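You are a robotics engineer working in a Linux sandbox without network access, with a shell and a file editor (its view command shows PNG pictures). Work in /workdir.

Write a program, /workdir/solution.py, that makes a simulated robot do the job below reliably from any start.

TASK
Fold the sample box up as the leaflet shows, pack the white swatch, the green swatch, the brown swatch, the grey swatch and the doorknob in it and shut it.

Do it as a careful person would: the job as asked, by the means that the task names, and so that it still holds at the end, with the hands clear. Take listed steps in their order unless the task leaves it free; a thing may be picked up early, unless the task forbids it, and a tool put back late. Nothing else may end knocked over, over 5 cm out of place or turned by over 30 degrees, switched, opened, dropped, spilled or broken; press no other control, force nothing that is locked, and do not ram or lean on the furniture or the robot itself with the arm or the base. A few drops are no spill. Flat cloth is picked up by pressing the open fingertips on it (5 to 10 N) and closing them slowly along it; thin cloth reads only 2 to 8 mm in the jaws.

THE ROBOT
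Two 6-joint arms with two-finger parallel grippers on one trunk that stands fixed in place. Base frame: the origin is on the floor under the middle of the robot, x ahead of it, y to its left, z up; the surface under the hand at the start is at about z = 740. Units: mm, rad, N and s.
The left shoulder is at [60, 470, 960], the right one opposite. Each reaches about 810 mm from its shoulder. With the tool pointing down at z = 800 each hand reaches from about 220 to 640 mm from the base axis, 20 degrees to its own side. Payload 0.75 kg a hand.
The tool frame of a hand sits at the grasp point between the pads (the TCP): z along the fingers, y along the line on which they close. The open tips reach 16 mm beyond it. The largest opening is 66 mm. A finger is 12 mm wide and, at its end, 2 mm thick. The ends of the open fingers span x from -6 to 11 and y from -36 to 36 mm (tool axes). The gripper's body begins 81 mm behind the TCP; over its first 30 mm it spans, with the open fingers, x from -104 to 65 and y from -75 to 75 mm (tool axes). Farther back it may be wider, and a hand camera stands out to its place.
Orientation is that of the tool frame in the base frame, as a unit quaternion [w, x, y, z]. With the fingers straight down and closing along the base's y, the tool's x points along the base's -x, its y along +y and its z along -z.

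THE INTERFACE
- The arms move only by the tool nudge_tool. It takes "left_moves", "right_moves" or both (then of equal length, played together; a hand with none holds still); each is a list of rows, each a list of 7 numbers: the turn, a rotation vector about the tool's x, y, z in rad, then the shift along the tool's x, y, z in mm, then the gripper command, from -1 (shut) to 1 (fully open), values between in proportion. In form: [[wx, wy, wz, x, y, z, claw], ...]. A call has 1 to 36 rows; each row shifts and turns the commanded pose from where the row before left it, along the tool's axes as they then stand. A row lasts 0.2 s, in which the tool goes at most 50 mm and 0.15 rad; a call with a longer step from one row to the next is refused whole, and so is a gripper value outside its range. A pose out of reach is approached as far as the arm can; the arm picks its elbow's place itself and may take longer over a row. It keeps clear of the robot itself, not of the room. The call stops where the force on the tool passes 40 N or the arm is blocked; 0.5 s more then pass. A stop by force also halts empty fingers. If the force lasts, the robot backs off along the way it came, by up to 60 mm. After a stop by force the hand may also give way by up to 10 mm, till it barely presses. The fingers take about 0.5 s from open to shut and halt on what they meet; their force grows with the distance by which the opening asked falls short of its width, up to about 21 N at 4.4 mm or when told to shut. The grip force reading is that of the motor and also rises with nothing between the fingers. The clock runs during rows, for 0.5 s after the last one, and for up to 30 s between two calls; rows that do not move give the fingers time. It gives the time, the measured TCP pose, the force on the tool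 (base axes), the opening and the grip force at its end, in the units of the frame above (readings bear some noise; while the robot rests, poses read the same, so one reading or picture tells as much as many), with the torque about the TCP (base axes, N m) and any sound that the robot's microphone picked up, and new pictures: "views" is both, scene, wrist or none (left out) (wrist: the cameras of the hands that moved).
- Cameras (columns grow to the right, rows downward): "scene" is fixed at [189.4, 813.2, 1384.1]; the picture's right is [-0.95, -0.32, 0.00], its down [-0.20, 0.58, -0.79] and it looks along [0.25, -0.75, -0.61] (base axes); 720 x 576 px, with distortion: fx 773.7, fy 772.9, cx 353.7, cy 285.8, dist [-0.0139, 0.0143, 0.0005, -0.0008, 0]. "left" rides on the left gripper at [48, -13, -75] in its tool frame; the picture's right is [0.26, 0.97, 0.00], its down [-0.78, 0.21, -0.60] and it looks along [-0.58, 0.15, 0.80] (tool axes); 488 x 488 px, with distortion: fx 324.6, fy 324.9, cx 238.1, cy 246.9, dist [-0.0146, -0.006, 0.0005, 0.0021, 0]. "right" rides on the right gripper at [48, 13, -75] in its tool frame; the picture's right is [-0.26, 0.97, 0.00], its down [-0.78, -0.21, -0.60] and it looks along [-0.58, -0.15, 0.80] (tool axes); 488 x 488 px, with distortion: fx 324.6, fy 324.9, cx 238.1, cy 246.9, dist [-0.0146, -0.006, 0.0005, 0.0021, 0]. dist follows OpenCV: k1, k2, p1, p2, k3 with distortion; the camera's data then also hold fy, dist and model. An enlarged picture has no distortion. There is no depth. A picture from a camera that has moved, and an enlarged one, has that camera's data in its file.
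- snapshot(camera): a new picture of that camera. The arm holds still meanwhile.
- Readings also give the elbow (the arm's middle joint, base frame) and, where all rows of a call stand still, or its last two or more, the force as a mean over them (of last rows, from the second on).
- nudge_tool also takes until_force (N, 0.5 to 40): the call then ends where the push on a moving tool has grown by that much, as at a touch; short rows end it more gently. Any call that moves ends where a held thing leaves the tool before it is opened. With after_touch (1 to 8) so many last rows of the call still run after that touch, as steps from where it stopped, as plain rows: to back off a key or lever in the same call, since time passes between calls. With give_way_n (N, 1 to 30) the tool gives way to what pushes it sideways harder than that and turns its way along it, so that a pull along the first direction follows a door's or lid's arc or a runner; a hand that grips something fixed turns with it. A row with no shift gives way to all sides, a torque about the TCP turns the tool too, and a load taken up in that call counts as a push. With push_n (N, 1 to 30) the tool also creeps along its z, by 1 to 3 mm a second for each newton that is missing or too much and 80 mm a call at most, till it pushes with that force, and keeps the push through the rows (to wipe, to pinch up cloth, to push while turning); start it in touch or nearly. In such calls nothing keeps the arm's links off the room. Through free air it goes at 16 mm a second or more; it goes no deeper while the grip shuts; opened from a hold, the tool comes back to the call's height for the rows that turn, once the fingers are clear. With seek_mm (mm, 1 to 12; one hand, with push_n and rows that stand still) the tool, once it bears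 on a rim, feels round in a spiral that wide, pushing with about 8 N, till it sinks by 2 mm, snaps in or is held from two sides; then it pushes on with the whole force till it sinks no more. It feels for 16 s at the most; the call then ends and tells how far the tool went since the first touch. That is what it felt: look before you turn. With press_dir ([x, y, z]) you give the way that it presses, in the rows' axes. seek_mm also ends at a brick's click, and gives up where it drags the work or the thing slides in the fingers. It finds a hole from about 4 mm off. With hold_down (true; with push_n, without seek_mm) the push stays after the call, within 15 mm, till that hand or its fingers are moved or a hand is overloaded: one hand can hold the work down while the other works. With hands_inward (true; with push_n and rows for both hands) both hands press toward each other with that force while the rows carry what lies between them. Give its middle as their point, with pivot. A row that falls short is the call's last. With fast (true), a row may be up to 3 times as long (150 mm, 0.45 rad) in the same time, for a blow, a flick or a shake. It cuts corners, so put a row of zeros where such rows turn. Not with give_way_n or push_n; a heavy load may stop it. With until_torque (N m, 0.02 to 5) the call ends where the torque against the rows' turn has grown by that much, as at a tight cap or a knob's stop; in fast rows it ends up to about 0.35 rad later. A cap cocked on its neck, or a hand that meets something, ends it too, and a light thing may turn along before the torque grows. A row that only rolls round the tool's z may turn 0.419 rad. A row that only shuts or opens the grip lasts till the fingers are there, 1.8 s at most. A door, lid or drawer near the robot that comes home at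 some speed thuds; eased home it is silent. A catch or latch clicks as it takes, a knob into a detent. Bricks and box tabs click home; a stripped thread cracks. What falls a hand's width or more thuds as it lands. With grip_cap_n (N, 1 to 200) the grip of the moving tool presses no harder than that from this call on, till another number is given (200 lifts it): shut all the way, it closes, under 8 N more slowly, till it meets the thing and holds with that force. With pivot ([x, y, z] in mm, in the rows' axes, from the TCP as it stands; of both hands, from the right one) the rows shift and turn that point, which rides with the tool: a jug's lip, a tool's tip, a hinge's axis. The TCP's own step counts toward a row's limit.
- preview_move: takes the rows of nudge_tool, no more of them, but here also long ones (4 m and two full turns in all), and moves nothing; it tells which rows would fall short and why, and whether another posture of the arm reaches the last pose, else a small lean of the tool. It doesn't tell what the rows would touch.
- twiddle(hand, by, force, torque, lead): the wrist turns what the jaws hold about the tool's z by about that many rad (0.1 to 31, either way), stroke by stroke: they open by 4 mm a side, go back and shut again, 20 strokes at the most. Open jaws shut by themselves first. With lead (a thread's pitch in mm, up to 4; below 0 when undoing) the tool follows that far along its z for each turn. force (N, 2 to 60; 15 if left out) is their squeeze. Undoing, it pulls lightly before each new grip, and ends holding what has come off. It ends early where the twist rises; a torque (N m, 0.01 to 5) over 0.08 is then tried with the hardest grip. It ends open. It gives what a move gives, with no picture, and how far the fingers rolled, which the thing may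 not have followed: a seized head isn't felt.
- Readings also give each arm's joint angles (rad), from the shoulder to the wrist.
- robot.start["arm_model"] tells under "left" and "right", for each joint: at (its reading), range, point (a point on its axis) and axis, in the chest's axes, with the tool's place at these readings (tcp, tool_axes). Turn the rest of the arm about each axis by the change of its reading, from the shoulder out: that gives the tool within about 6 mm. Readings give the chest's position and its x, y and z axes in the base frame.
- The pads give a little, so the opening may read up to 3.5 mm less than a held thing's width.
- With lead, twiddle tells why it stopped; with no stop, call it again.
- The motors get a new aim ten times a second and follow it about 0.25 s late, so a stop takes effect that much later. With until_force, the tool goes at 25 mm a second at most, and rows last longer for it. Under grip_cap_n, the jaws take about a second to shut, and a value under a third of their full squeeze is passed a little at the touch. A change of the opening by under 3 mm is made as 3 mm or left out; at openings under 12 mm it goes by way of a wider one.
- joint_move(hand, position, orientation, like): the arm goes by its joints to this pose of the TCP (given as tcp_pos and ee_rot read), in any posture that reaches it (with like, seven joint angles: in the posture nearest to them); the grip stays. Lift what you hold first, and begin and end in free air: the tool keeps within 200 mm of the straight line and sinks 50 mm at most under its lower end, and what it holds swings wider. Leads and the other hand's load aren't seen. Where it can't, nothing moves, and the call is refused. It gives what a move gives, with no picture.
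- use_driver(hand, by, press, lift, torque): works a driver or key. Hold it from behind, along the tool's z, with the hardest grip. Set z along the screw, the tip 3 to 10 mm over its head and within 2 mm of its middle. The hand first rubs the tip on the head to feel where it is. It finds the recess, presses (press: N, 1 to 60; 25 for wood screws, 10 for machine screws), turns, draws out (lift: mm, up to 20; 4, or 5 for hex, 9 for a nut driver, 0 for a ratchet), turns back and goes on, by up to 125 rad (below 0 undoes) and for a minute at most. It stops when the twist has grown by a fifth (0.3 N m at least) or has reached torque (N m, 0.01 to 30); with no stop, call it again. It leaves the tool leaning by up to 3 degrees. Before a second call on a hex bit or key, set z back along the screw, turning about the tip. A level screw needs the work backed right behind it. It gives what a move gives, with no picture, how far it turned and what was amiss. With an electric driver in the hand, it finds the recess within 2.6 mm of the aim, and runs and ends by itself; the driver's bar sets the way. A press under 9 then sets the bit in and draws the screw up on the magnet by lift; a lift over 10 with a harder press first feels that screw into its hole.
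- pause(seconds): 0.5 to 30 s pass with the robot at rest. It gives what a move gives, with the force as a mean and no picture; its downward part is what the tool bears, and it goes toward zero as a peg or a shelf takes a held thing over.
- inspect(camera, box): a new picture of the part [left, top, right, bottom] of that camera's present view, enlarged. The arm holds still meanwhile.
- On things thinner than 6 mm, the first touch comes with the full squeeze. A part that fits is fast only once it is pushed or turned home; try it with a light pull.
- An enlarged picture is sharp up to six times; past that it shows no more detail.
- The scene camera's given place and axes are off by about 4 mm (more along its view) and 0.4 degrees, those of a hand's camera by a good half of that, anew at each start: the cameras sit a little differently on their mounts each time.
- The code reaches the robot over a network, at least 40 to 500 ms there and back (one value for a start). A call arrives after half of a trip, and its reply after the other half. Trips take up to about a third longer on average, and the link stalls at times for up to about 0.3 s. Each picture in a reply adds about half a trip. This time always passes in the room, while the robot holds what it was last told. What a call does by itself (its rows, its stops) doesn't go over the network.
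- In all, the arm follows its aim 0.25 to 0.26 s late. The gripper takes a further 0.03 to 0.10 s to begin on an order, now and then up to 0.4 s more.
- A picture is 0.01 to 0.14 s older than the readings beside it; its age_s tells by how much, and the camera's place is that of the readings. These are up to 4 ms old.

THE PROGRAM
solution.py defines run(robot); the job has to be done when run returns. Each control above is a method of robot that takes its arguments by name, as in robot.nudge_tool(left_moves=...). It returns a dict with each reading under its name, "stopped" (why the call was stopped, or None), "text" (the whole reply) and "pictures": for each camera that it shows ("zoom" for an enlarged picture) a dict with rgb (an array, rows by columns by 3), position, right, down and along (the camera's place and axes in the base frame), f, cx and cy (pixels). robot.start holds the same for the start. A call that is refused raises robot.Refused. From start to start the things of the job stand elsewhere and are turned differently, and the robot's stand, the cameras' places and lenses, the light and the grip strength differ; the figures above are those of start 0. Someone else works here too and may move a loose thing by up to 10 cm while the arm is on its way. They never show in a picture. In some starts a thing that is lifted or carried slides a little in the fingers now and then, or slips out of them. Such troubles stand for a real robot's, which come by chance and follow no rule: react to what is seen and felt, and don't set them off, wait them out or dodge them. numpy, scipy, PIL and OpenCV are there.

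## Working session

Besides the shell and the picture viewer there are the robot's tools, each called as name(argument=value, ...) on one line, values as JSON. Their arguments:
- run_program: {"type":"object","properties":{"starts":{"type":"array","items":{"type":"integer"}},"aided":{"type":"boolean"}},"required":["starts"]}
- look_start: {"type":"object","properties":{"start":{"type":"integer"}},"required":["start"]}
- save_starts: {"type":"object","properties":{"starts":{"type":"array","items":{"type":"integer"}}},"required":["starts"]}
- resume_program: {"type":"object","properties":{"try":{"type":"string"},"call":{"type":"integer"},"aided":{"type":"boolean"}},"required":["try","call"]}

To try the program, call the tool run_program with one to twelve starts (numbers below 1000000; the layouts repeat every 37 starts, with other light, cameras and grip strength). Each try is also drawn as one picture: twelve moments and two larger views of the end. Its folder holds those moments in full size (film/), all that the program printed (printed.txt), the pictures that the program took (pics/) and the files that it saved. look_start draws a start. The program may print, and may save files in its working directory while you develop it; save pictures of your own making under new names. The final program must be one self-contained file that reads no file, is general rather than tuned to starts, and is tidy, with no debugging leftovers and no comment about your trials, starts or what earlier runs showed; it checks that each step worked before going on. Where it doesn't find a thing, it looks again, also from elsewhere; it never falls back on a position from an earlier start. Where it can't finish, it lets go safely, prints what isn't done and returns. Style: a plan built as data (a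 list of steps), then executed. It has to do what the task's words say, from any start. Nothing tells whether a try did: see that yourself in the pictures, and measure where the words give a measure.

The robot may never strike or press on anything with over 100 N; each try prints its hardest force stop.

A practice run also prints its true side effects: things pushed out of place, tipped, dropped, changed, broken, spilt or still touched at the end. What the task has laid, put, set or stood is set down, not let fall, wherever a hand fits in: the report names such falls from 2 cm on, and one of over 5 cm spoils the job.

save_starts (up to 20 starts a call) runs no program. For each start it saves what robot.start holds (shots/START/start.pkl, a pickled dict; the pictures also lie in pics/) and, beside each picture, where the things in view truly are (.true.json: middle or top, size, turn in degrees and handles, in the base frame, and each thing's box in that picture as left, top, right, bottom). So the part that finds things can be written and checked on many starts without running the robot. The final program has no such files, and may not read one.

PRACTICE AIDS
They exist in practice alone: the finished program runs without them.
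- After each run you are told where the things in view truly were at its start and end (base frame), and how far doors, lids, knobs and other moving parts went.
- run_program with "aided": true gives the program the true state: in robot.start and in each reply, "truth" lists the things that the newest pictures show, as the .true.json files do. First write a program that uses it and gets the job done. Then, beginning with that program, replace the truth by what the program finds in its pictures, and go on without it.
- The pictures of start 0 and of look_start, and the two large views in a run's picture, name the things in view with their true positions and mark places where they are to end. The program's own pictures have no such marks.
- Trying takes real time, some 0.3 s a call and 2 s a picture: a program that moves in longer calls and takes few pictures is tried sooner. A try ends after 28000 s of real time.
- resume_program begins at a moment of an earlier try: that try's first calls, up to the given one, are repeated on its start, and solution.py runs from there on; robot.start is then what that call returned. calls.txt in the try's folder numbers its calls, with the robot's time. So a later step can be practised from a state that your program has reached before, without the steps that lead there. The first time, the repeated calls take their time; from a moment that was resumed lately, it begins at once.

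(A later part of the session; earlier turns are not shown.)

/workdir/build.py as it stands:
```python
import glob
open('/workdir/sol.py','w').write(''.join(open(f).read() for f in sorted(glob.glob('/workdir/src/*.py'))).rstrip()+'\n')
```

```bash
cd /workdir; ls runs | tail -30; ls runs/079_start153; cat runs/079_start153/printed.txt | head -60; cat src/e_rig.py
```

```text
076_start132
076_start133
077_start115
077_start127
077_start128
077_start133
078_start115
078_start124
078_start134
078_start135
078_start136
078_start137
078_start138
078_start139
078_start140
078_start141
078_start142
078_start143
079_start144
079_start145
079_start146
079_start147
079_start148
079_start149
079_start150
079_start151
079_start152
079_start153
079_start154
079_start155
calls.txt
film
film.png
pics
printed.txt
solution.py
Trying to raise the front wall and lock it over the ears: the tabs have not clicked home.
Trying to raise the front wall and lock it over the ears: the tabs have not clicked home.
Trying to raise the front wall and lock it over the ears: the tabs have not clicked home.
Trying to raise the front wall and lock it over the ears: the tabs have not clicked home.
Trying to raise the front wall and lock it over the ears: the tabs have not clicked home.
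Not done: raise the front wall and lock it over the ears; fold in the far wing; fold in the near wing; fold in the tuck flap; raise the back wall and the lid; pack the white swatch; pack the green swatch; pack the brown swatch; pack the grey swatch; pack the doorknob; shut the lid


# ---------------------------------------------------------------------------- moving about

FINGER_BALLS = np.array([(0, 2, 11, 5), (0, 6, -3, 8), (-1, 11, -20, 13), (-3, 15, -42, 19), (-4, 14, -62, 20)])
HAND_BALLS = np.array([(0, -55, -87, 22), (0, -20, -87, 22), (0, 20, -87, 22), (0, 55, -87, 22),
                       (0, 0, -120, 36), (0, 0, -160, 36), (0, 0, -200, 42), (30, 0, -100, 15),
                       (-60, 0, -115, 28), (-95, 0, -117, 28)])
LOAD = np.array([(0, 0, 8), (0, 25, 8), (0, -25, 8), (30, 0, 8), (-30, 0, 8)])
TABLE_TOP = np.array([(x, y, TABLE) for x, y in ((150, -800), (900, -800), (900, 800), (150, 800))])
PLATFORM_EDGE, PLATFORM_TOP, EASEL_FOOT, EASEL_HALF_WIDTH = 180, 833, 615, 345
PLATFORM = np.array([(x, y, PLATFORM_TOP) for x, y in ((-200, -620), (184, -620), (184, 620), (-200, 620))])
SIGHT_LEAN = 17.5 * DEG
BOX_VIEWS = [('left', (0, 60), 0), ('right', (0, -120), 0), ('left', (0, 0), 60), ('right', (0, -60), -60),
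             ('left', (-60, 120), -60), ('right', (-60, -200), 60)]
DETOURS = [(0, np.inf), (30, np.inf), (70, np.inf), (30, 480), (70, 480), (130, np.inf), (130, 480)]
HOME = {hand: pose(aim(DOWN, [-1, 0, 0]), [290, 0.8 * SHOULDER[hand][1], 980]) for hand in HANDS}


def hand_balls(tool, width, camera_side=0):
    """Rows of (x, y, z, radius): balls that fill a hand."""
    finger = FINGER_BALLS + [0, width / 2, 0, 0]
    balls = np.vstack([finger, finger * [1, -1, 1, 1], HAND_BALLS, [54, camera_side, -85, 16]])
    return np.c_[place(tool, balls[:, :3]), balls[:, 3]]


def body(arm, tool, q, width):
    """Balls that fill a hand and its arm."""
    shoulder, elbow, wrist = chain(arm.hand, q)[1][1:4]
    parts = np.array([0.2, 0.4, 0.6, 0.8, 1])[:, None]
    return np.vstack([hand_balls(tool, width, arm.mount[1, 3]),
                      np.c_[wrist + (elbow - wrist) * parts, [48, 48, 35, 35, 45]],
                      np.c_[elbow + (shoulder - elbow) * parts, [45] * 5]])


def gap(balls, others):
    if not len(others):
        return np.inf
    return (cdist(balls[:, :3], others[:, :3]) - balls[:, 3:] - others[:, 3]).min()


def room(balls, easel=EASEL_FOOT):
    """The least gap between some balls and the robot's platform, the table and the leaflet's easel."""
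    x, y, z, radius = balls.T
    platform = np.hypot(np.maximum(x - PLATFORM_EDGE, 0), np.maximum(z - PLATFORM_TOP, 0)) - radius
    leaflet = np.maximum(easel + 0.3 * (z - TABLE) - x, np.abs(y) - EASEL_HALF_WIDTH) - radius
    return min(platform.min(), leaflet.min(), (z - TABLE - radius + 8)[radius > 20].min())


def standing_card(box, skip=()):
    points = box.points(skip)
    points = points[points[:, 2] > TABLE + 10]
    return np.c_[points, np.full(len(points), CARD / 2)]


def as_way(item):
    return item if isinstance(item, Way) else Way(item)


Choice = namedtuple('Choice', 'cost hand option balls')


class Rig:
    """Moves the arms about the room and keeps the belief up to date."""

    def __init__(self, robot):
        self.robot, self.reply = robot, robot.start
        self.belief = Belief(robot.start)
        self.arms = self.belief.arms
        self.engaged, self.carrier, self.carried_from = set(), None, None
        self.guesses, self.clicks = [], 0

    @property
    def box(self):
        return self.belief.box()

    def take(self, reply):
        self.reply = reply
        self.clicks += sum(line.count('click') for line in reply['text'].splitlines() if line.startswith('heard'))
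        for hand, arm in self.arms.items():
            arm.q = read_joints(reply, hand)

    def width(self, hand):
        return self.reply[f'{hand}_width']

    def load(self, hand):
        return self.reply[f'{hand}_ft_force'][2]

    def body(self, hand):
        arm = self.arms[hand]
        return body(arm, arm.tool(), arm.q, self.width(hand))

    def wait(self, seconds):
        self.take(self.robot.pause(seconds=seconds))

    def send(self, hand, rows, **options):
        self.take(self.robot.nudge_tool(**{f'{hand}_moves': rows}, **options))

    def move(self, hand, *ways, step=30, hold=1, free=False, grip=200):
        """Takes a hand through waypoints. `free` says that it touches nothing at the end."""
        arm, idle = self.arms[hand], self.arms[OTHER[hand]]
        plan = arm.schedule([as_way(way) for way in ways], step)
        plan, done, before = plan + plan[-1:] * hold, 0, arm.q
        arm.set_off()
        while done < len(plan):
            rows, owners, idle_at = [], [], idle.q
            while done < len(plan) and len(rows) <= 31:
                rows += arm.rows_to(*plan[done])
                owners += [done] * (len(rows) - len(owners))
                done += 1
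            self.send(hand, rows, grip_cap_n=grip)
            reason = self.reply['stopped']
            if reason:
                row = re.search(r'row (\d+)', reason)
                done = owners[min(int(row.group(1)), len(owners)) - 1] if row else owners[-1]
                sag, friction = droop(hand, arm.q)
                play = np.abs(arm.play + friction)
                arm.stopped(np.clip(plan[max(done - 1, 0)][0], arm.q + sag - play, arm.q + sag + play), self.load(hand))
                arm.target, arm.force = arm.q, np.zeros(3)
                idle.stopped(idle_at + droop(idle.hand, idle_at)[0], self.load(idle.hand))
                self.send(idle.hand, idle.rows_to(idle.target, idle.width, idle.force))
                if 'left the tool' not in reason:
                    raise Trouble(f'the {hand} hand met something hard')
                if self.carrier == hand:
                    raise Trouble(f'something slipped out of the {hand} hand')
        if norm(arm.goal()[:3, 3] - arm.tool()[:3, 3]) > 20:
            raise Trouble(f'the {hand} hand did not get where it was sent')
        arm.learn(before, free)

    def press(self, hand, force):
        """Leans on what the hand touches, from where it is."""
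        self.arms[hand].target = self.arms[hand].q
        self.move(hand, Way(force=DOWN * force, rows=3))

    def land(self, hand, tool, force):
        self.move(hand, raised(tool, 14), free=True)
        self.move(hand, raised(tool, -1), step=4)
        self.press(hand, min(force, 10))
        if force > 10:
            self.press(hand, force)

    def leave(self, hand, height):
        """Takes the load off the hand where it is, and lifts it."""
        arm = self.arms[hand]
        arm.target, tool = arm.q, arm.tool()
        self.engaged.discard(hand)
        self.move(hand, Way(tool, rows=2), Way(raised(tool, 8), step=5), raised(tool, height))

    def rate(self, hand, path, width, clear_of, card, easel):
        """What a path costs in joint range and room, and the balls that it sweeps; None if it won't do."""
        arm, ways = self.arms[hand], [as_way(way) for way in path]
        joints = [arm.joints(way.tool) for way in ways]
        if any(q is None for q in joints):
            return None
        joints = np.array(joints)
        margin = min((joints - JOINT_MIN).min(), (JOINT_MAX - joints).min(),
                     joints[:, 4].min() - 0.15, (joints[:, 2].min() - 0.35) / 2) / DEG
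        if margin < 1 or np.abs(np.diff(joints, axis=0)).max(initial=0) > 2:
            return None
        balls = np.vstack([body(arm, way.tool, q, width if way.width is None else way.width)
                           for way, q in zip(ways, joints)])
        gaps = np.array([room(balls, easel), gap(balls, clear_of), gap(balls, card)])
        if (gaps < [-10, 5, -6]).any():
            return None
        return 0.6 * max(15 - margin, 0) + np.maximum([20, 40, 10] - gaps, 0) @ [1, 0.5, 2], balls

    def choose(self, hands, options, path, width=OPEN, clear_of=(), card=(), easel=EASEL_FOOT):
        """The hand and the option, of a dict of options and their costs, whose path is the easiest."""
        clear_of = np.vstack([np.reshape(clear_of, (-1, 4)), *map(self.body, self.engaged - set(hands))])
        best = None
        for option, cost in sorted(options.items(), key=lambda entry: entry[1]):
            if best and cost >= best.cost:
                break
            ways = path(*option)
            for hand in hands:
                rating = self.rate(hand, ways, width, clear_of, card, easel)
                if rating and (not best or cost + rating[0] < best.cost):
                    best = Choice(cost + rating[0], hand, option, rating[1])
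        if not best:
            raise NoWay('there is no way to reach the place')
        return best

    def route(self, hand, goal, rise, farthest):
        """Frames that lead to the goal by the joints, that far above its higher end and drawn in to an x."""
        arm, ends = self.arms[hand], []
        top = max(arm.goal()[2, 3], goal[2, 3]) + rise
        for end in (arm.goal(), goal):
            high = moved(end, [min(farthest - end[0, 3], 0), 0, top - end[2, 3]])
            ends.append(high if rise and arm.reaches(high) else end)
        first, last = (arm.joints(end) for end in ends)
        if first is None or last is None:
            return None
        frames, floor = [], min(end[2, 3] for end in ends)
        for part in np.linspace(0, 1, int(np.abs(last - first).max() / 0.2) + 3):
            frame = arm.tool(first + (last - first) * part)
            lifted = raised(frame, max(floor - frame[2, 3], 0))
            frames.append(lifted if arm.reaches(lifted) else frame)
        frames = frames + [goal] if rise else frames[1:]
        return frames if arm.follows([Way(frame) for frame in frames]) else None

    def routes(self, hand, goal):
        routes = list(filter(None, (self.route(hand, goal, *detour) for detour in DETOURS)))
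        if not routes:
            raise Trouble(f'the {hand} arm cannot reach that far')
        return routes

    def swept(self, hand, frames, width):
        """Balls that fill the room which an arm and its load pass through."""
        arm = self.arms[hand]
        balls = [body(arm, frame, arm.joints(frame), max(arm.width, width or 0)) for frame in frames]
        if self.carrier == hand:
            balls += [np.c_[place(frame, LOAD), [16] * len(LOAD)] for frame in frames]
        return np.vstack(balls)

    def steer(self, hand, routes, width=None):
        """Takes a hand along the freest of some routes."""
        card, other = standing_card(self.box), self.body(OTHER[hand])

        def gaps(frames):
            balls = self.swept(hand, frames, width)
            return np.array([room(balls), gap(balls, card), gap(balls, other)])

        wanted = np.minimum([15, 15, 30], gaps([self.arms[hand].goal(), routes[0][-1]]) - 3)
        lack = [max((wanted - gaps(frames)).max(), 0) for frames in routes]
        if min(lack) > 15:
            raise Trouble(f'the {hand} arm has no free way')
        self.move(hand, *[Way(frame, width) for frame in routes[np.argmin(lack)]], step=40, free=True)

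    def travel(self, hand, goal, width=None):
        """Takes a hand to a frame through free air, and the other one out of its way."""
        routes = self.routes(hand, goal)
        self.make_room(hand, self.swept(hand, routes[0], width))
        self.steer(hand, routes, width)

    def parked(self, hand):
        return norm(self.arms[hand].goal()[:3, 3] - HOME[hand][:3, 3]) < 30

    def park(self, hand):
        if not self.parked(hand):
            self.travel(hand, HOME[hand])

    def make_room(self, hand, balls):
        other = OTHER[hand]
        if other not in self.engaged and not self.parked(other) and gap(balls, self.body(other)) < 45:
            with suppress(Trouble):
                self.steer(other, self.routes(other, HOME[other]))

    def shot(self, name, reply=None):
        """A picture of a camera, new unless a reply is given, with all but the table top and its load blanked out."""
        reply = reply or self.robot.snapshot(camera=name)
        shot = Shot(name, reply['pictures'][name], self.arms[name].q if name in HANDS else None)
        to_camera, blank = inverse(self.belief.camera(shot)), np.ones(shot.redness.shape, 'u1')
        for slab, value in ((TABLE_TOP, 0), (PLATFORM, 1)):
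            slab = clip_near(place(to_camera, slab))
            if len(slab):
                cv2.fillConvexPoly(blank, shot.pixels(slab).astype('i4'), value)
        for hand, arm in self.arms.items():
            if hand == name:
                for side in (-1, 1):
                    corners = (FINGER + [0, self.width(hand) / 2, 0]) * [1, side, 1]
                    pixels = shot.pixels(place(to_camera @ arm.tool(), corners))
                    cv2.fillConvexPoly(blank, cv2.convexHull(pixels.astype('i4')), 1)
                continue
            for *centre, radius in self.body(hand):
                seen = place(to_camera, centre)
                if seen[2] > radius + 20:
                    size = int((radius + 6) * shot.focal[0] / seen[2])
                    cv2.circle(blank, shot.pixels(seen).astype(int).tolist(), size, 1, -1)
        margin = 11 if name == 'scene' or self.belief.gauged else 35
        shot.redness[cv2.dilate(blank, np.ones((margin, margin))) > 0] = np.nan
        return shot

    def view(self, hand, target, distance, roll=None, tilt=10):
        """Takes a picture in whose open part the target lies, from about that roll and tilt."""
        arm = self.arms[hand]
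        heading = np.arctan2(*(target - SHOULDER[hand])[1::-1])

        def path(lean, turn, length):
            line = rot_z(heading) @ rot_y(np.pi - lean * DEG)
            axes = line @ rot_z(turn * DEG) @ rot_y(SIGHT_LEAN)
            return [pose(axes, target - line[:, 2] * length - axes @ arm.mount[:3, 3])]

        roll = np.clip(arm.q[5] / DEG, -60, 60) if roll is None else roll
        options = {(tilt + lean, roll + turn, distance + more): abs(lean) / 8 + abs(turn) / 15 + abs(more) / 20
                   for lean in (-15, 0, 10, 20, 35) for turn in (-90, -45, 0, 45, 90) for more in (-40, 0, 60)}
        choice = self.choose([hand], options, path, card=standing_card(self.box))
        self.travel(hand, path(*choice.option)[0], OPEN)
        return self.shot(hand)

    def foresee(self, folds, spread=5, otherwise=()):
        """Notes the fold angles that a move should leave, and those that it may leave if it fails."""
        self.guesses = otherwise or [{name: self.box.folds[name] for name in folds}]
        for name, angle in folds.items():
            self.belief.expect(name, angle, spread)

    def look(self, hand):
        """Refines the box's place and folds from where the hand is; tells whether the picture fits."""
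        self.belief.loosen(3, 1)
        return self.belief.see(self.shot(hand), self.guesses)

    def survey(self):
        """Views the box from above with both hands; tells whether two pictures fit."""
        belief, fitting = self.belief, 0
        for hand, (u, v), roll in BOX_VIEWS:
            with suppress(Trouble):
                shot = self.view(hand, place(self.box.frame, [u, v, 30]), 320, roll)
                lost = belief.spread(belief.SPOT.start) > 20
                fitting += bool(belief.see(shot, self.guesses, (130, 30) if lost else (30, 8)))
            if fitting == 2:
                return True
        return False

    def find_box(self):
        """Looks for the box afresh: round where it was, then where the scene camera shows the most card."""
        belief = self.belief
        for hand in HANDS:
            self.park(hand)
        overview = self.shot('scene')
        belief.loosen(50, 12, 5)
        belief.see(overview, self.guesses, (130, 30))
        if self.survey():
            return
        last_seen = self.box.spot
        belief.mean[belief.SPOT] += belief.search(overview, 320, 45)
        if not self.survey():
            belief.mean[belief.SPOT] = last_seen
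            raise Trouble('the box is not to be seen as it should be')

    def check(self, hand):
        """Looks at the box from where the hand is, and from farther off if that shows too little."""
        if self.look(hand):
            return
        for roll in (0, 60, -60):
            shot = self.view(hand, place(self.box.frame, [0, 0, 30]), 280, roll)
            self.belief.loosen(8, 2, 3)
            if self.belief.see(shot, self.guesses, (30, 8)):
                return
        raise Trouble('the box is not where it was')

    def approach(self, hand, hover, width):
        """Takes a hand to hover(), a frame that depends on the box, and looks at the box from there."""
        before = self.box.spot
        self.travel(hand, hover(), width)
        if self.look(hand) is False:
            self.check(hand)
        if norm(self.box.spot[:2] - before[:2]) > 25:
            raise Trouble('the box has moved')
        if norm(hover()[:3, 3] - self.arms[hand].goal()[:3, 3]) > 6:
            self.travel(hand, hover(), width)

    def let_go(self):
        """Sets down what is carried, and takes both hands off whatever they touch."""
        if self.carrier and self.width(self.carrier) > 20:
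            self.travel(self.carrier, raised(self.carried_from, 40))
            self.move(self.carrier, self.carried_from, step=8)
        self.carrier = None
        for hand in sorted(HANDS, key=lambda hand: self.arms[hand].width == 0):
            arm = self.arms[hand]
            if gap(self.body(hand), standing_card(self.box)) > 40 and arm.tool()[2, 3] > TABLE + 90:
                continue
            arm.target, tool = arm.q, arm.tool()
            width = self.width(hand)
            with suppress(Trouble):
                self.move(hand, Way(tool, min(width + 20, OPEN) if width > 1 else 0, rows=3))
                self.move(hand, backed(tool, 60), step=15)
            with suppress(Trouble):
                self.move(hand, raised(arm.goal(), 60))
        self.engaged.clear()
```

```bash
cd /workdir; cat src/c_arm.py; cat harness.py; cat dev.sh st.sh lg.sh
```

```text
# ---------------------------------------------------------------------------- the arms

SHOULDER = {'left': np.array([60.0, 470, 960]), 'right': np.array([60.0, -470, 960])}
JOINT_SIGN = {'left': np.array([-1, 1, 1, -1, 1, -1.0]), 'right': np.ones(6)}
JOINT_MIN = np.array([-3.054, -1.815, 0.035, -3.054, -1.8326, -3.054])
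JOINT_MAX = np.array([3.054, 1.2217, 3.1067, 3.054, 2.199, 3.054])
JOINT_STIFFNESS = np.array([110e3, 280e3, 300e3, 80e3, 80e3, 20e3])
UPPER_ARM, FOREARM, HAND_LENGTH, ELBOW_BEND = 305.86, 300.0, 199.74, 0.196
TIP, TIP_CENTRE = 15.5, 3.7
OPEN = 66.0
FINGER = np.array([(-31, 6, -53), (-3, 0, TIP), (9, 0, TIP), (23, 6, -52), (25, 28, -62),
                   (20, 23, -35), (9, 3, TIP), (-3, 3, TIP), (-24, 23, -35), (-31, 28, -62)])
FINGERTIP = np.array([(-5.1, 0.6, 0.5), (-1.3, -0.2, 16), (8.8, -0.1, 16), (13.2, 5.5, -1)])


def chain(hand, q):
    """The tool's frame, and a point and the axis of each joint."""
    base = rot_z(q[0])
    shoulder = SHOULDER[hand]
    elbow = shoulder + base @ rot_y(q[1] + ELBOW_BEND)[:, 2] * UPPER_ARM
    fore = base @ rot_y(q[1] + q[2])
    wrist = elbow + fore[:, 2] * FOREARM
    rolled = fore @ rot_z(q[3])
    axes = rolled @ rot_y(q[4]) @ rot_z(q[5])
    return (pose(axes, wrist + axes[:, 2] * HAND_LENGTH),
            np.array([shoulder, shoulder, elbow, wrist, wrist, wrist]),
            np.array([base[:, 2], base[:, 1], base[:, 1], fore[:, 2], rolled[:, 1], axes[:, 2]]))


def forward(hand, q):
    return chain(hand, q)[0]


def jacobian(hand, q):
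    tool, points, axes = chain(hand, q)
    return np.vstack([np.cross(axes, tool[:3, 3] - points).T, axes.T])


def solve_joints(hand, tool):
    """The joint angles, elbow up and wrist bent down, that give a tool frame; None if out of reach."""
    wrist = tool[:3, 3] - tool[:3, 2] * HAND_LENGTH - SHOULDER[hand]
    span = norm(wrist)
    if span > UPPER_ARM + FOREARM - 0.5:
        return None
    heading, slope = np.arctan2(wrist[1], wrist[0]), np.arctan2(norm(wrist[:2]), wrist[2])
    upper = slope - np.arccos((UPPER_ARM ** 2 + span ** 2 - FOREARM ** 2) / (2 * UPPER_ARM * span))
    fore = slope + np.arccos((FOREARM ** 2 + span ** 2 - UPPER_ARM ** 2) / (2 * FOREARM * span))
    rest = (rot_z(heading) @ rot_y(fore)).T @ tool[:3, :3]
    return np.array([heading, upper - ELBOW_BEND, fore - upper + ELBOW_BEND,
                     np.arctan2(rest[1, 2], rest[0, 2]), np.arccos(np.clip(rest[2, 2], -1, 1)),
                     np.arctan2(rest[2, 1], -rest[2, 0])])


def droop(hand, q):
    """How far each joint hangs under the arm's weight, and the friction that this load adds."""
    tool, points, axes = chain(hand, q)
    upper, fore = unit(points[2] - points[1]), unit(points[3] - points[2])
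    upper_x, fore_x = np.cross(axes[1], upper), np.cross(axes[4], fore)
    x, z = tool[:3, 0], tool[:3, 2]
    levers = np.array([
        0 * z, -1.155 * upper - 0.294 * upper_x - 0.413 * fore - 0.076 * fore_x - 0.2 * z - 0.037 * x,
        -0.255 * fore + 0.216 * fore_x - 0.071 * z + 0.196 * x, -0.424 * z + 0.06 * x,
        -0.084 * z - 0.039 * x, -0.257 * x])
    friction = 1.188 * (np.cross(0.5 * upper + 0.3 * fore, axes[1])[2] - 0.6)
    return np.cross(levers, axes)[:, 2] * DEG, np.array([0, friction, 0, 0, 0, 0]) * DEG


def read_tool(reply, hand):
    w, x, y, z = reply[f'{hand}_ee_rot']
    return pose(Rotation.from_quat([x, y, z, w]).as_matrix(), reply[f'{hand}_tcp_pos'])


def read_joints(reply, hand):
    """The joint readings, refined by the more finely read tool pose."""
    q = np.delete(np.array(reply[f'{hand}_joint angles']), 2) * JOINT_SIGN[hand]
    read, model = read_tool(reply, hand), forward(hand, q)
    miss = np.r_[read[:3, 3] - model[:3, 3], rotvec(read[:3, :3] @ model[:3, :3].T)]
    weight = np.array([0.015] * 3 + [1] * 3)
    system = np.vstack([jacobian(hand, q) * weight[:, None], np.eye(6)])
    return q + np.linalg.lstsq(system, np.r_[miss * weight, np.zeros(6)], rcond=None)[0]


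def camera_frame(picture):
    return pose(np.column_stack([picture[k] for k in ('right', 'down', 'along')]), picture['position'])


@dataclass
class Way:
    """A waypoint: the tool's true frame, the opening, and the force that the hand leans with.

    A frame or an opening of None stays as it is. It takes steps of at most `step`, `rows` at least.
    """
    tool: np.ndarray = None
    width: float = None
    force: np.ndarray = (0, 0, 0)
    step: float = None
    rows: int = 1


class Arm:
    """One soft arm: turns true tool frames into rows, allowing for its errors, droop and friction.

    `error` holds the joints' offsets and gains, the shift of the base, and the turn and shift of
    the camera on its mount. Pictures refine it; `learn` refines the friction from the readings.
    """
    SPREAD = np.r_[np.array([2, 1.2, 1.2, 4, 2, 4]) * DEG, [0.004] * 6, [1.0] * 3,
                   [0.2 * DEG] * 3, [1.7, 1.7, 3.0]]
    BIAS_SPREAD = np.array([0.09, 0.09, 0.14, 0.18, 0.16, 0.2]) * DEG
    PIVOT = np.array([380, 0, 850.0])

    def __init__(self, hand, reply, error):
        self.hand, self.error = hand, error
        self.middle = np.array([0.9 * JOINT_SIGN[hand][0], 0.4, 1.6, 0, 1.1, 0])
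        self.mount = inverse(read_tool(reply, hand)) @ camera_frame(reply['pictures'][hand])
        self.q = read_joints(reply, hand)
        self.target, self.leaning, self.sent = self.q.copy(), self.q.copy(), self.q.copy()
        self.command = forward(hand, self.q + droop(hand, self.q)[0])
        self.width, self.force = OPEN, np.zeros(3)
        self.play = np.array([0.29, 0.79, 0.46, 0.14, 0.11, 0.31]) * DEG
        self.lead, self.bias = np.zeros(6), np.zeros(6)
        play_spread = np.array([0.05, 0.08, 0.06, 0.04, 0.03, 0.06]) * DEG
        self.doubt = np.diag(np.r_[[3.0] * 3, [0.4 * DEG] * 3, play_spread, self.BIAS_SPREAD] ** 2)

    def tool(self, q=None, error=None):
        """The true tool frame at these joint readings."""
        q, error = self.q if q is None else q, self.error if error is None else error
        return moved(forward(self.hand, q + error[:6] + error[6:12] * (q - self.middle)), error[12:15])

    def camera(self, q, error):
        return self.tool(q, error) @ self.mount @ from_twist(error[15:])

    def goal(self):
        return self.tool(self.target)

    def joints(self, tool):
        """The joint readings at which the tool truly has this frame; None if there are none."""
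        q = solve_joints(self.hand, moved(tool, -self.error[12:15]))
        if q is None:
            return None
        q = (q - self.error[:6] + self.error[6:12] * self.middle) / (1 + self.error[6:12])
        return q if (q > JOINT_MIN + 0.01).all() and (q < JOINT_MAX - 0.01).all() else None

    def reaches(self, tool):
        return self.joints(tool) is not None

    def schedule(self, ways, step):
        """One (joints, opening, force) for each row on the way through the waypoints."""
        plan, last, q = [], Way(self.goal(), self.width, self.force), self.target
        for way in ways:
            way = replace(way, tool=last.tool if way.tool is None else way.tool,
                          width=last.width if way.width is None else way.width,
                          force=np.array(way.force, float))
            span, size = twist(last.tool, way.tool), way.step or step
            count = max(way.rows, norm(span[3:]) / size, norm(span[:3]) / min(0.115, size / 100))
            for part in np.linspace(0, 1, int(np.ceil(count)) + 1)[1:]:
                before, q = q, self.joints(last.tool @ from_twist(span * part))
                if q is None or np.abs(q - before).max() > 1.2:
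                    raise Trouble(f'the {self.hand} arm cannot follow its path')
                plan.append((q, last.width + (way.width - last.width) * part,
                             last.force + (way.force - last.force) * part))
            last = way
        return plan

    def follows(self, ways):
        with suppress(Trouble):
            return bool(self.schedule(ways, 40))
        return False

    def rows_to(self, q, width, force):
        """Rows that aim past the joints' droop and friction, and lean on the tips with the force."""
        self.target, self.width, self.force = q, width, force
        wrench = np.r_[force, np.cross(forward(self.hand, q)[:3, 2] * TIP, force)]
        q = q + jacobian(self.hand, q).T @ wrench / JOINT_STIFFNESS
        self.lead = np.clip(self.lead + (q - self.leaning) / (0.04 * DEG), -1, 1)
        self.leaning = q
        sag, friction = droop(self.hand, q)
        share = np.interp(norm(force), [5, 18], [1, 0.5])
        self.sent = q + sag + (self.play + friction) * self.lead * share + self.bias
        start, self.command = self.command, forward(self.hand, self.sent)
        span = twist(start, self.command)
        count = int(max(norm(span[:3]) / 0.145, norm(span[3:]) / 48)) + 1
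        stages = [start @ from_twist(span * part) for part in np.linspace(0, 1, count + 1)]
        claw = float(np.clip(2 * width / OPEN - 1, -1, 1))
        return [[*map(float, twist(a, b)), claw] for a, b in zip(stages, stages[1:])]

    def set_off(self):
        """Joints that rest short of their aim have to be led that way."""
        short = self.leaning - self.q
        self.lead = np.clip(self.lead + short * (np.abs(short) > 0.1 * DEG) / (0.04 * DEG), -1, 1)

    def stopped(self, commanded, load):
        """A stop has put the commanded pose about where the arm was; the load that it reads tells more."""
        self.command, self.leaning, self.lead = forward(self.hand, commanded), self.q.copy(), np.zeros(6)
        self.doubt[:6, :6] += np.diag([4.0] * 3 + [0.6 * DEG] * 3) ** 2
        by_joint = -0.78 * np.linalg.solve(jacobian(self.hand, self.q).T, np.diag(JOINT_STIFFNESS))[2:3]
        strain = commanded - self.q - droop(self.hand, self.q)[0] - self.bias
        self.correct(np.c_[-by_joint @ self.by_offset(), np.zeros((1, 12))], load - by_joint @ strain, 2.5)

    def by_offset(self):
        """How far the joints stay behind for an offset of the true command from the assumed one."""
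        offset, weight = np.eye(6), np.array([1, 1, 1, 200, 200, 200])[:, None]
        offset[:3, 3:] = np.cross(np.eye(3), self.command[:3, 3] - self.PIVOT).T
        return -np.linalg.pinv(jacobian(self.hand, self.q) * weight, 1e-2) @ (offset * weight)

    def correct(self, model, miss, noise):
        """Kalman step on the command's offset, the joints' play and a local bias."""
        gain = self.doubt @ model.T @ np.linalg.inv(model @ self.doubt @ model.T + np.eye(len(miss)) * noise ** 2)
        change = gain @ miss
        self.doubt = self.doubt - gain @ model @ self.doubt
        turn = rot(change[3:6])
        self.command = pose(turn, self.PIVOT + change[:3] - turn @ self.PIVOT) @ self.command
        self.play, self.bias = self.play + change[6:12], self.bias + change[12:]

    def learn(self, before, free):
        """Learns from where the joints have come to rest after a move through free air."""
        keep = np.exp(-norm(self.q - before) / 0.7)
        fade = np.r_[np.ones(12), [keep] * 6]
        drift = np.r_[np.array([0.3] * 3 + [0.04 * DEG] * 3) ** 2 * (1 - keep), np.zeros(6),
                      self.BIAS_SPREAD ** 2 * (1 - keep ** 2)]
        self.bias = self.bias * keep
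        self.doubt = self.doubt * np.outer(fade, fade) + np.diag(drift)
        slid = (np.abs(self.lead) > 0.99) & ((self.q - before) * self.lead > 0.25 * DEG)
        if free and slid.any():
            sag, friction = droop(self.hand, self.q)
            miss = self.sent - self.q - sag - (self.play + friction) * self.lead - self.bias
            self.correct(np.c_[self.by_offset(), np.diag(self.lead), np.eye(6)][slid], miss[slid], 0.08 * DEG)
"""dev hooks round sol.py: logging against truth, recording, resume"""
import sol,pickle,copy,time,os,glob,sys,traceback
from sol import *
np.set_printoptions(precision=1,suppress=True,linewidth=200)
TRUE={'right side':'near side','left side':'far side','right front ear':'near front ear','left front ear':'far front ear','right back ear':'near back ear','left back ear':'far back ear','front wall':'front','wall top':'top','inner wall':'inner','back wall':'back','lid':'lid','right lid wing':'near wing','left lid wing':'far wing','lid flap':'tuck'}
SH={'near side':'nS','far side':'fS','near front ear':'nFE','far front ear':'fFE','near back ear':'nBE','far back ear':'fBE','front':'F','top':'T','inner':'I','back':'B','lid':'L','near wing':'nW','far wing':'fW','tuck':'LF'}
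class Spy:
    def __init__(s,robot): s.robot,s.start,s.Refused,s.truth,s.fresh,s.calls,s.clock=robot,robot.start,robot.Refused,{},{},0,robot.start['clock']; s.note(robot.start)
    def note(s,r):
        s.fresh={t['name']:t for t in r.get('truth',[])}; s.truth.update(s.fresh); s.last=r; s.clock=r.get('clock',s.clock)
        if r.get('stopped'): log('   ! stop:',r['stopped'][:110])
        for l in r['text'].split('\n'):
            if l.startswith('heard'): log('   !',l[:90])
    def __getattr__(s,n):
        def call(**k):
            try: r=getattr(s.robot,n)(**k)
            except s.Refused as e: log('   ! refused',e); raise
            s.calls+=1; s.note(r); return r
        return call
    def spot(s):
        b=s.truth.get('sample box'); return None if b is None else np.array([*b['centre'][:2],(b['yaw']%360-180)*DEG])
    def folds(s,fresh=True):
        T=s.fresh if fresh else s.truth; return {n:T['sample box '+k]['now'] for k,n in TRUE.items() if 'sample box '+k in T}
    def brief(s,fresh=True):
        b=s.spot(); return '' if b is None else 'box(%.0f,%.0f,%.0f,t%s) '%(b[0],b[1],b[2]/DEG,s.truth['sample box']['tilt'])+' '.join('%s=%.0f'%(SH[n],a) for n,a in s.folds(fresh).items() if abs(a)>1.5)
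    def thing(s,n):
        t=s.truth.get(n); return '' if t is None else '%s(%.0f,%.0f,%.0f y%s t%s)%s'%(n[:5],*t['centre'],t.get('yaw'),t.get('tilt'),'' if n in s.fresh else '?')
LOG=[]; SPY=[None]; REC=[]
def log(*a):
    LOG.append(' '.join(str(x) for x in a))
    with open('log.txt','a') as f: f.write(LOG[-1]+'\n')
def lean_shot(sh):
    c=copy.copy(sh); c.rgb=cv2.imencode('.png',np.clip(sh.rgb+.5,0,255).astype('u1'))[1]; c.redness=cv2.imencode('.png',np.isnan(sh.redness).astype('u1'))[1]; return c
def fat_shot(c):
    sh=copy.copy(c); rgb,m=(c.rgb,c.redness) if c.rgb.ndim==3 else (cv2.imdecode(c.rgb,1),cv2.imdecode(c.redness,0)>0)
    sh.rgb=rgb.astype('f4'); soft=cv2.GaussianBlur(sh.rgb,(0,0),.8); sh.redness=(soft[...,0]-soft[...,1])/(soft.sum(-1)+20); sh.redness[m]=np.nan; return sh
def relink(B):
    for h,a in B.arms.items(): a.error=B.mean[B.SLOT[h]]
    return B
def record(kind,belief,shot,extra=None):
    os.makedirs('rec',exist_ok=True); spy=SPY[0]
    pickle.dump(dict(kind=kind,belief=belief,shot=lean_shot(shot),truth=dict(spy.truth),fresh=list(spy.fresh),extra=extra,call=spy.calls),open('rec/%03d.pkl'%len(REC),'wb')); REC.append(kind); return len(REC)-1
def where(depth=2):
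    f=sys._getframe(depth); out=[]
    while f and len(out)<2:
        if f.f_code.co_filename.endswith('sol.py'): out.append('%s:%d'%(f.f_code.co_name,f.f_lineno))
        f=f.f_back
    return '<'.join(out)
see0,fit0,move0,wait0,choose0,things0,confirm0,init0,carry_out0,cc0=Belief.see,Belief.fit,Rig.move,Rig.wait,Rig.choose,Sighting.things,Sighting.confirm,Sighting.__init__,sol.carry_out,sol.choose_carry; FITS=[]
def fit(s,*a): FITS.append(fit0(s,*a)); return FITS[-1]
def see(s,shot,guesses=(),search=None):
    spy=SPY[0]
    if spy is None: return see0(s,shot,guesses,search)
    k=record('see',s,shot,(guesses,search)); FITS.clear(); ok=see0(s,shot,guesses,search); f=max(FITS,key=lambda f:f.cover); b=s.box(); t=spy.spot()
    bad=' '.join('%s %.0f/%.0f~%.0f'%(SH[n],b.folds[n],a,s.spread(s.FOLD[n])) for n,a in spy.folds().items() if abs(a-b.folds[n])>2.5)
    if t is None: bad='belief(%s) '%(b.spot*[1,1,1/DEG]).round()+' '.join('%s=%.0f'%(SH[n],a) for n,a in b.folds.items() if abs(a)>2)
    log('    see#%d %s %s n%d w%d%s'%(k,shot.name[0],{True:'ok',False:'NO',None:'none'}[ok],f.matched,f.wrong,' GUESS' if f.guess.any() else ''),'' if t is None else (b.spot-t)*[1,1,1/DEG],bad); return ok
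LASTB=['']; FINE=open('/workdir/fine.txt').read().split()
def status(s,hand):
    spy=SPY[0]; a=s.arms[hand]; F=inverse(s.box.frame); tip=place(F@a.tool(),[TIP_CENTRE,0,TIP]); err=tip-place(F@a.goal(),[TIP_CENTRE,0,TIP]); b=spy.brief(); show=b!=LASTB[0]; LASTB[0]=b
    return '%s c%d tip%s e%s w%.1f f%s %s %s'%(hand[0],spy.calls,tip.round(),err.round(),s.width(hand),np.round(s.reply[hand+'_ft_force']),b if show else '',spy.thing(CUR[0]) if CUR[0] in THINGS else '')
def move(s,hand,*ways,**k):
    if SPY[0] is None: return move0(s,hand,*ways,**k)
    if sys._getframe(1).f_code.co_name in FINE and len(ways)>1:
        for w in ways: move0(s,hand,w,**{**k,'hold':0}); log('     .',status(s,hand),status(s,OTHER[hand]).split(' f[')[0])
        return
    try: move0(s,hand,*ways,**k)
    finally: log('  ',where(),status(s,hand))
def wait(s,t):
    wait0(s,t)
    if SPY[0]: b=SPY[0].brief(); log('   wait',t,'c%d'%SPY[0].calls,'w%.1f %.1f'%(s.width('left'),s.width('right')),b if b!=LASTB[0] else ''); LASTB[0]=b
def choose(s,*a,**k):
    c=choose0(s,*a,**k)
    if SPY[0] and 'choose_carry' not in where(): log('   choice',where(),c.hand[0],tuple(x if isinstance(x,str) else round(float(x)) for x in c.option),'c%.0f'%c.cost)
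    return c
def choose_carry(job,name,goals,into):
    r=cc0(job,name,goals,into)
    if SPY[0]: log('   carry',name,r[0],tuple(int(x) for x in r[1]),(np.array(r[2])*[1,1,1/DEG]).round())
    return r
def init(s,belief,shot,in_box=False): init0(s,belief,shot,in_box); s.belief=belief
def told(t):
    tr=SPY[0].truth.get(t.name); d=t.spot[:2] if tr is None else t.spot[:2]-tr['centre'][:2]
    return '%s%s s%.2f d%s%s'%(t.name[:5],'(box)' if t.in_box else '',t.score,d.round(1),'' if tr is None or t.name==KNOB else ' y%.0f'%wrap(t.spot[2]/DEG-tr['yaw'],180))
def things(s,*a):
    r=things0(s,*a)
    if SPY[0]: log('    things#%d %s'%(record('things',s.belief,s.shot,(s.in_box,a)),s.shot.name[0]),'; '.join(map(told,r.values())))
    return r
def confirm(s,name,spot):
    r=confirm0(s,name,spot)
    if SPY[0]: log('    confirm#%d %s'%(record('confirm',s.belief,s.shot,(s.in_box,name,spot)),s.shot.name[0]),told(r) if r else 'NOT '+name+' %s'%spot[:2].round()+SPY[0].thing(name))
    return r
CUR=['']; STOP=[99]; BASE=[0]; LIMIT=[99]; TROUBLES=[]
def carry_out(job,step):
    spy=SPY[0]; i=[x.title for x in PLAN].index(step.title); CUR[0]=step.arguments[0] if step.arguments else ''
    os.makedirs('state',exist_ok=True); r,rep=job.robot,job.reply; job.robot=None; job.reply={k:v for k,v in rep.items() if k!='pictures'}
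    pickle.dump(dict(job=job,i=i,calls=spy.calls,truth=spy.truth),open('state/%02d_%.1f_%.1f.pkl'%(i,spy.clock,rep['left_tcp_pos'][0]),'wb')); job.robot,job.reply=r,rep
    if i>=STOP[0]: raise SystemExit
    log('== %d %s t%.0f c%d'%(i,step.title,spy.clock,spy.calls),spy.brief(False))
    return carry_out0(job,step)
def say(*a):
    e=sys.exc_info()[1]; msg=' '.join(map(str,a)); log('!!!',msg,'<'.join('%s:%d'%(f.name,f.lineno) for f in traceback.extract_tb(e.__traceback__)[::-1] if f.filename.endswith('sol.py')) if e else '', 'c%d'%SPY[0].calls); print(msg[:150])
    TROUBLES.append(msg)
    if len(TROUBLES)>LIMIT[0]: raise SystemExit
Belief.see,Belief.fit,Rig.move,Rig.wait,Rig.choose,Sighting.things,Sighting.confirm,Sighting.__init__,sol.carry_out,sol.choose_carry,sol.print=see,fit,move,wait,choose,things,confirm,init,carry_out,choose_carry,say
def go(robot,stop=99,limit=99):
    """the whole plan, or from the step whose saved state matches robot.start"""
    spy=SPY[0]=Spy(robot); STOP[0]=stop; LIMIT[0]=limit; t0=time.time(); open('sol_used.py','w').write(open('/workdir/sol.py').read())
    try:
        if spy.clock<1: sol.run(spy)
        else:
            def miss(f): _,t,x=map(float,os.path.basename(f)[:-4].split('_')); return abs(t-spy.clock)/10+abs(x-robot.start['left_tcp_pos'][0])
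            f=min(sorted(glob.glob('/workdir/runs/*/state/*.pkl')),key=miss); log('resuming',f,miss(f)); d=pickle.load(open(f,'rb'))
            job=d['job']; relink(job.belief); job.robot=spy; spy.calls=d['calls']; spy.truth={**d['truth'],**spy.truth}
            Job.__init__=lambda s,r:s.__dict__.update(job.__dict__); sol.PLAN=PLAN[d['i']:]; sol.run(spy)
    except SystemExit: pass
    except Exception: log(traceback.format_exc()); print(traceback.format_exc()[-200:])
    log('== end t%.0f c%d real %.0f'%(spy.clock,spy.calls,time.time()-t0),spy.brief(False),*[spy.thing(n) for n in THINGS])
# usage: dev.sh stop limit
python3 build.py && cat > solution.py <<F
import sys; sys.path.insert(0,'/workdir')
from harness import go
def run(robot): go(robot,${1:-99},${2:-99})
F
# st.sh run step from_pattern maxlines : compact step log
bash lg.sh $1 $2 2000 400 | awk -v f="$3" '$0~f{p=1} p' | grep -v "choice\|press:978" | sed -E 's/<(roll_front|carry_out):[0-9]+//; s/ [nf]BE=[0-9]+//g; s/,t0\)/)/; s/the commanded pose is now the measured one//; s/stopped in //' | head -${4:-60} | cut -c1-170
# lg.sh run_start step [maxlines]
awk -v s="$2" '/^== /{p=($2==s)} p' runs/$1*/log.txt | sed 's/\. / /g; s/\.\]/]/g; s/  */ /g; s/\[ /[/g' | head -${3:-400} | cut -c1-${4:-210}
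```

View /workdir/runs/079_start153/film.png

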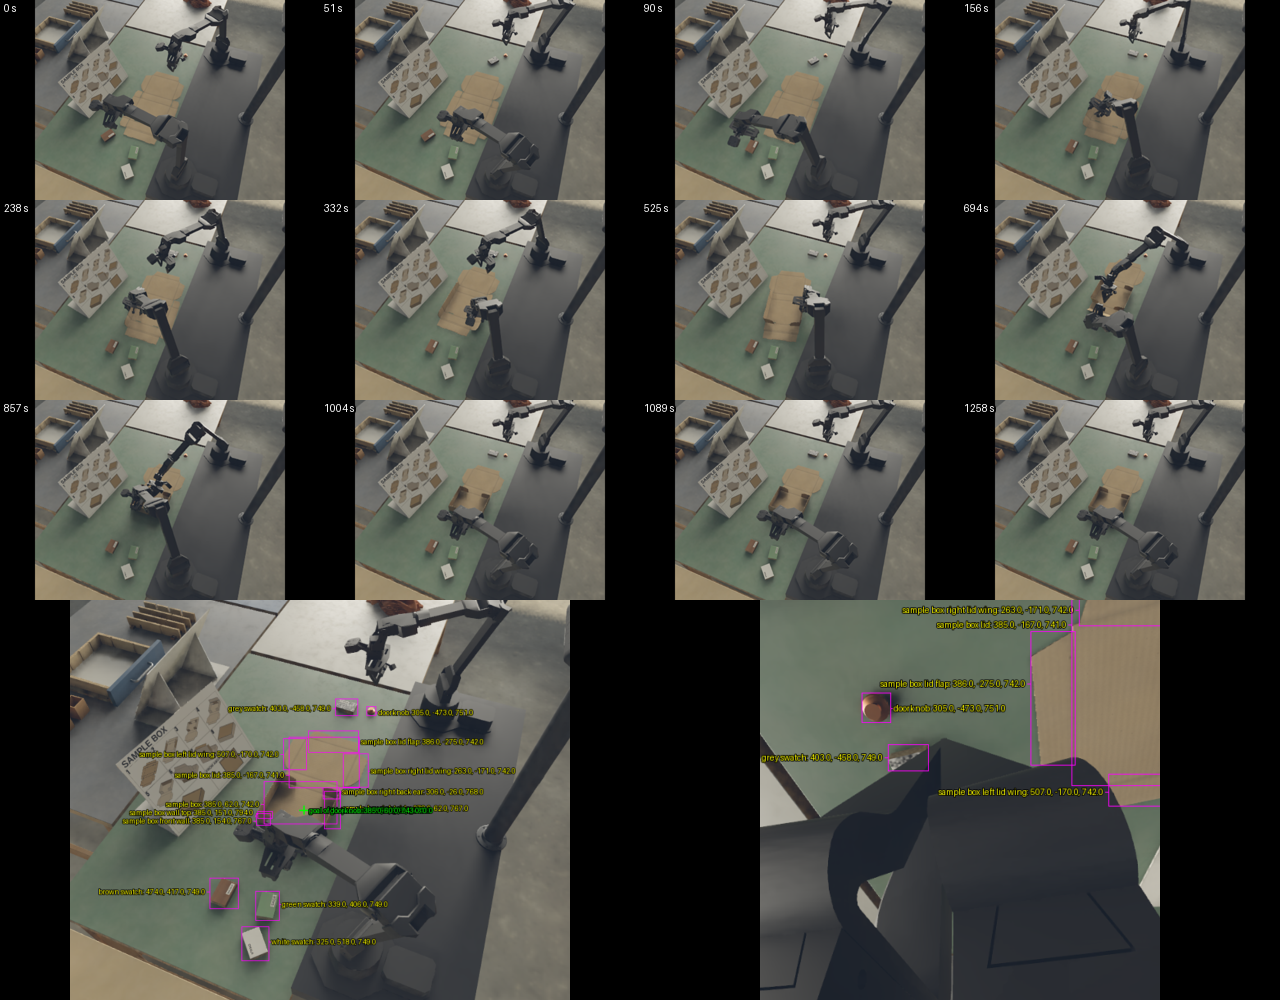

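```bash
cd /workdir; for s in 144 145 146 147 148 149 150 151 152 153 154 155; do echo $s $(grep -n -i "click" runs/079_start$s/calls.txt | head -3 | cut -c1-150); done; sed -n 1,5p runs/079_start153/calls.txt | cut -c1-300; wc -l runs/079_start153/calls.txt
```

```text
144
145
146
147
148
149
150
151
152
153
154
155
1 0.1 s snapshot
2 3.2 s nudge_tool
3 3.4 s snapshot
4 7.4 s nudge_tool
5 7.6 s snapshot
558 runs/079_start153/calls.txt
```

```bash
cd /workdir; cat fine.txt; bash dev.sh 16 9; cat solution.py; for s in 134 137 140 142; do echo "--- $s"; bash st.sh 078_start$s 15 squeeze 40 | tail -22 | cut -c1-150; done
```

```text
import sys; sys.path.insert(0,'/workdir')
from harness import go
def run(robot): go(robot,16,9)
--- 134
 squeeze_tabs:1819<lock_front:1861 l c396 tip[42 78 8] e[2 -0 2] w27.9 f[-1 4 12] box(389,42,0) fS=90 nFE=90 fFE=90 F=90 T=98 I=59 
 squeeze:1823<squeeze_tabs:1828 l c397 tip[41 83 9] e[1 1 0] w17.4 f[7 -5 -4] box(389,42,0) fS=88 nFE=90 fFE=90 F=89 T=77 I=93 
 wait 3 c398 w8.2 0.0 box(389,42,0) fS=88 nFE=90 fFE=90 F=90 T=71 I=109
 squeeze:1823<squeeze_tabs:1833 l c399 tip[40 89 9] e[-0 1 0] w8.2 f[7 -20 -9] box(388,43,1) fS=88 nFE=90 fFE=90 F=90 T=71 I=109 
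 wait 2 c400 w8.2 0.0 
 squeeze:1823<squeeze_tabs:1835 l c401 tip[40 90 8] e[-0 1 2] w8.2 f[-2 -4 24] box(388,43,1) fS=88 nFE=90 fFE=90 F=90 T=72 I=108 
 press_tabs:1844<lock_front:1862 l c402 tip[40 89 7] e[1 -1 -1] w40.4 f[4 -2 -4] box(388,43,1) fS=89 nFE=90 fFE=90 F=90 T=77 I=102 
 leave:1028<press_tabs:1845 l c403 tip[41 89 86] e[0 0 -1] w40.4 f[1 0 -5] box(388,43,1) nS=89 fS=89 fFE=90 F=90 T=78 I=101 
 see#89 l ok n22 w0 [-1.2 -0.8 -0.6] T 90/78~2 I 90/101~2
 press_tabs:1851<lock_front:1862 l c405 tip[40 89 79] e[0 1 -1] w0.0 f[1 0 4] box(388,43,1) nS=89 fS=89 nFE=90 fFE=90 F=90 T=78 I=101 
 land:1017<press_tabs:1852 l c406 tip[40 88 69] e[0 -0 -0] w0.0 f[2 -0 3] 
 land:1018<press_tabs:1852 l c407 tip[39 88 56] e[-1 0 1] w0.0 f[2 -0 7] box(388,43,1) nS=89 fS=89 nFE=90 fFE=90 F=90 T=80 I=99 
 ! heard: click, click
 press:1014<land:1019 l c408 tip[39 88 56] e[-0 0 -0] w0.0 f[0 2 10] 
 press:1014<land:1021 l c409 tip[39 88 55] e[0 -0 -0] w0.0 f[3 -3 27] box(388,43,1) nS=89 fS=89 nFE=90 fFE=90 F=90 T=84 I=96 
 wait 3 c410 w0.0 0.0 box(388,43,1) nS=89 fS=89 nFE=90 fFE=90 F=90 T=88 I=91
 leave:1028<press_tabs:1854 l c411 tip[39 89 125] e[-0 0 0] w0.0 f[-0 -1 -4] box(388,43,1) nS=89 fS=89 nFE=90 fFE=90 F=89 T=88 I=91 
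 leave:1028<lock_front:1863 r c412 tip[18 -19 88] e[-1 -1 -0] w0.0 f[3 3 -6] 
 see#90 l ok n22 w0 [-1.8 -0.7 -0.6] 
--- 137
 squeeze_tabs:1819<lock_front:1861 l c413 tip[38 77 4] e[-2 -2 -2] w29.6 f[-0 2 8] box(392,32,0) nS=90 fS=90 fFE=90 F=90 T=98 I=59 
 squeeze:1823<squeeze_tabs:1828 l c414 tip[39 87 4] e[-1 5 -0] w8.6 f[5 -3 -0] box(392,32,0) nS=88 fS=88 fFE=90 F=90 T=72 I=109 
 wait 3 c415 w8.6 0.0 box(392,32,0) nS=88 fS=88 fFE=90 F=90 T=72 I=108
 squeeze:1823<squeeze_tabs:1833 l c416 tip[38 88 4] e[-2 -1 -0] w8.6 f[9 -21 -10] 
 wait 2 c417 w8.6 0.0 box(392,33,0) nS=88 fS=88 fFE=90 F=90 T=72 I=108
 squeeze:1823<squeeze_tabs:1835 l c418 tip[38 88 4] e[-2 -1 1] w8.6 f[4 -10 21] 
 press_tabs:1844<lock_front:1862 l c419 tip[40 87 7] e[2 -0 4] w40.3 f[-1 1 -4] box(392,33,0) nS=89 fS=89 fFE=90 F=90 T=76 I=103 
 leave:1028<press_tabs:1845 l c420 tip[40 87 87] e[0 -0 0] w40.3 f[-2 1 -5] box(392,33,0) nS=89 fS=89 fFE=90 F=90 T=78 I=101 
 see#87 l ok n23 w0 [-6.4 2.9 0.3] T 90/78~2 I 90/101~2
 press_tabs:1851<lock_front:1862 l c422 tip[41 88 80] e[1 0 -1] w0.0 f[2 -1 4] box(392,33,0) nS=89 fS=89 F=90 T=79 I=100 
 land:1017<press_tabs:1852 l c423 tip[41 88 69] e[1 -0 -0] w0.0 f[2 -1 4] 
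 land:1018<press_tabs:1852 l c424 tip[39 88 56] e[-1 0 1] w0.0 f[-0 -1 6] box(392,33,0) nS=89 fS=89 F=90 T=80 I=99 
 ! heard: click, click
 press:1014<land:1019 l c425 tip[39 88 56] e[-0 0 -0] w0.0 f[-3 2 11] 
 press:1014<land:1021 l c426 tip[39 88 55] e[-0 -0 -1] w0.0 f[3 -3 27] box(392,33,0) nS=89 fS=89 F=90 T=81 I=98 
 wait 3 c427 w0.0 0.0 box(392,33,0) nS=89 fS=89 F=89 T=84 I=95
 leave:1028<press_tabs:1854 l c428 tip[39 90 123] e[0 2 -2] w0.0 f[0 0 -5] box(392,33,0) nS=89 fS=89 F=90 T=84 I=95 
 leave:1028<lock_front:1863 r c429 tip[23 -20 89] e[2 -2 3] w0.0 f[5 5 -6] 
 see#88 l ok n19 w0 [-5.9 3 0.5] T 90/84~2 I 90/95~2
--- 140
 steer:1108<travel:1114 l c457 tip[-5 87 254] e[1 0 4] w66.0 f[-8 8 -3] box(389,48,3) nS=89 fS=89 F=90 T=80 I=100 
 see#91 l ok n175 w0 [-1.7 -1.5 -0.7] nBE 96/91~8 fBE 94/91~5 T 90/80~5 I 90/100~5
 steer:1108<travel:1114 r c459 tip[-34 -173 244] e[-2 1 1] w65.4 f[-7 -10 -4] 
 see#92 r ok n125 w0 [-1.2 -1.7 -0.6] nBE 96/91~8 T 90/80~5 I 90/100~5
 steer:1108<make_room:1127 r c461 tip[-119 -416 224] e[-0 2 -0] w65.4 f[7 3 2] 
 steer:1108<travel:1114 l c462 tip[40 76 91] e[0 0 -0] w56.1 f[0 -2 3] 
 see#93 l ok n34 w0 [-1.7 -1.7 -0.3] nBE 96/91~8 T 90/80~5 I 90/100~5
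 straddle_front:1812<lock_front:1859 l c464 tip[38 78 16] e[-2 2 -2] w56.1 f[-0 2 3] 
 steer:1108<travel:1114 r c465 tip[26 -23 74] e[6 -3 -2] w0.0 f[-8 -10 2] 
 see#94 r none n11 w2 [-1.7 -1.7 -0.3] fFE 87/90~2 nBE 96/91~8 T 90/80~5 I 90/100~5
 land:1017<hold_down:1310 r c467 tip[19 -20 22] e[-1 -0 2] w0.0 f[-7 -9 3] box(389,48,3) nS=89 fS=89 fFE=90 F=90 T=80 I=100 
 land:1018<hold_down:1310 r c468 tip[20 -18 8] e[-0 2 2] w0.0 f[-4 -4 4] 
 press:1014<land:1019 r c469 tip[20 -18 6] e[-0 -0 -2] w0.0 f[4 4 7] 
 press:1014<land:1021 r c470 tip[20 -18 6] e[0 -0 -0] w0.0 f[1 -1 28] box(389,48,3) nS=89 fS=89 fFE=90 F=90 T=80 I=99 
 squeeze_tabs:1819<lock_front:1861 l c471 tip[38 78 4] e[-2 -0 -2] w29.4 f[1 0 5] 
 ! heard: click, click
 squeeze:1823<squeeze_tabs:1828 l c472 tip[40 87 4] e[0 5 0] w8.4 f[6 -5 0] box(390,46,3) nS=89 fS=89 fFE=90 F=90 T=81 I=100 
 wait 3 c473 w8.4 0.0 
 squeeze:1823<squeeze_tabs:1833 l c474 tip[39 88 4] e[-1 -0 -0] w8.4 f[8 -19 -3] box(389,48,3) nS=89 fS=89 fFE=90 F=90 T=81 I=100 
 wait 2 c475 w8.4 0.0 
 squeeze:1823<squeeze_tabs:1835 l c476 tip[39 89 5] e[-1 0 2] w8.4 f[-8 0 21] 
 press_tabs:1844<lock_front:1862 l c477 tip[43 88 8] e[4 -1 3] w39.7 f[-1 -0 -4] box(389,48,3) nS=89 fS=89 fFE=90 F=90 T=81 I=98 
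--- 142
```

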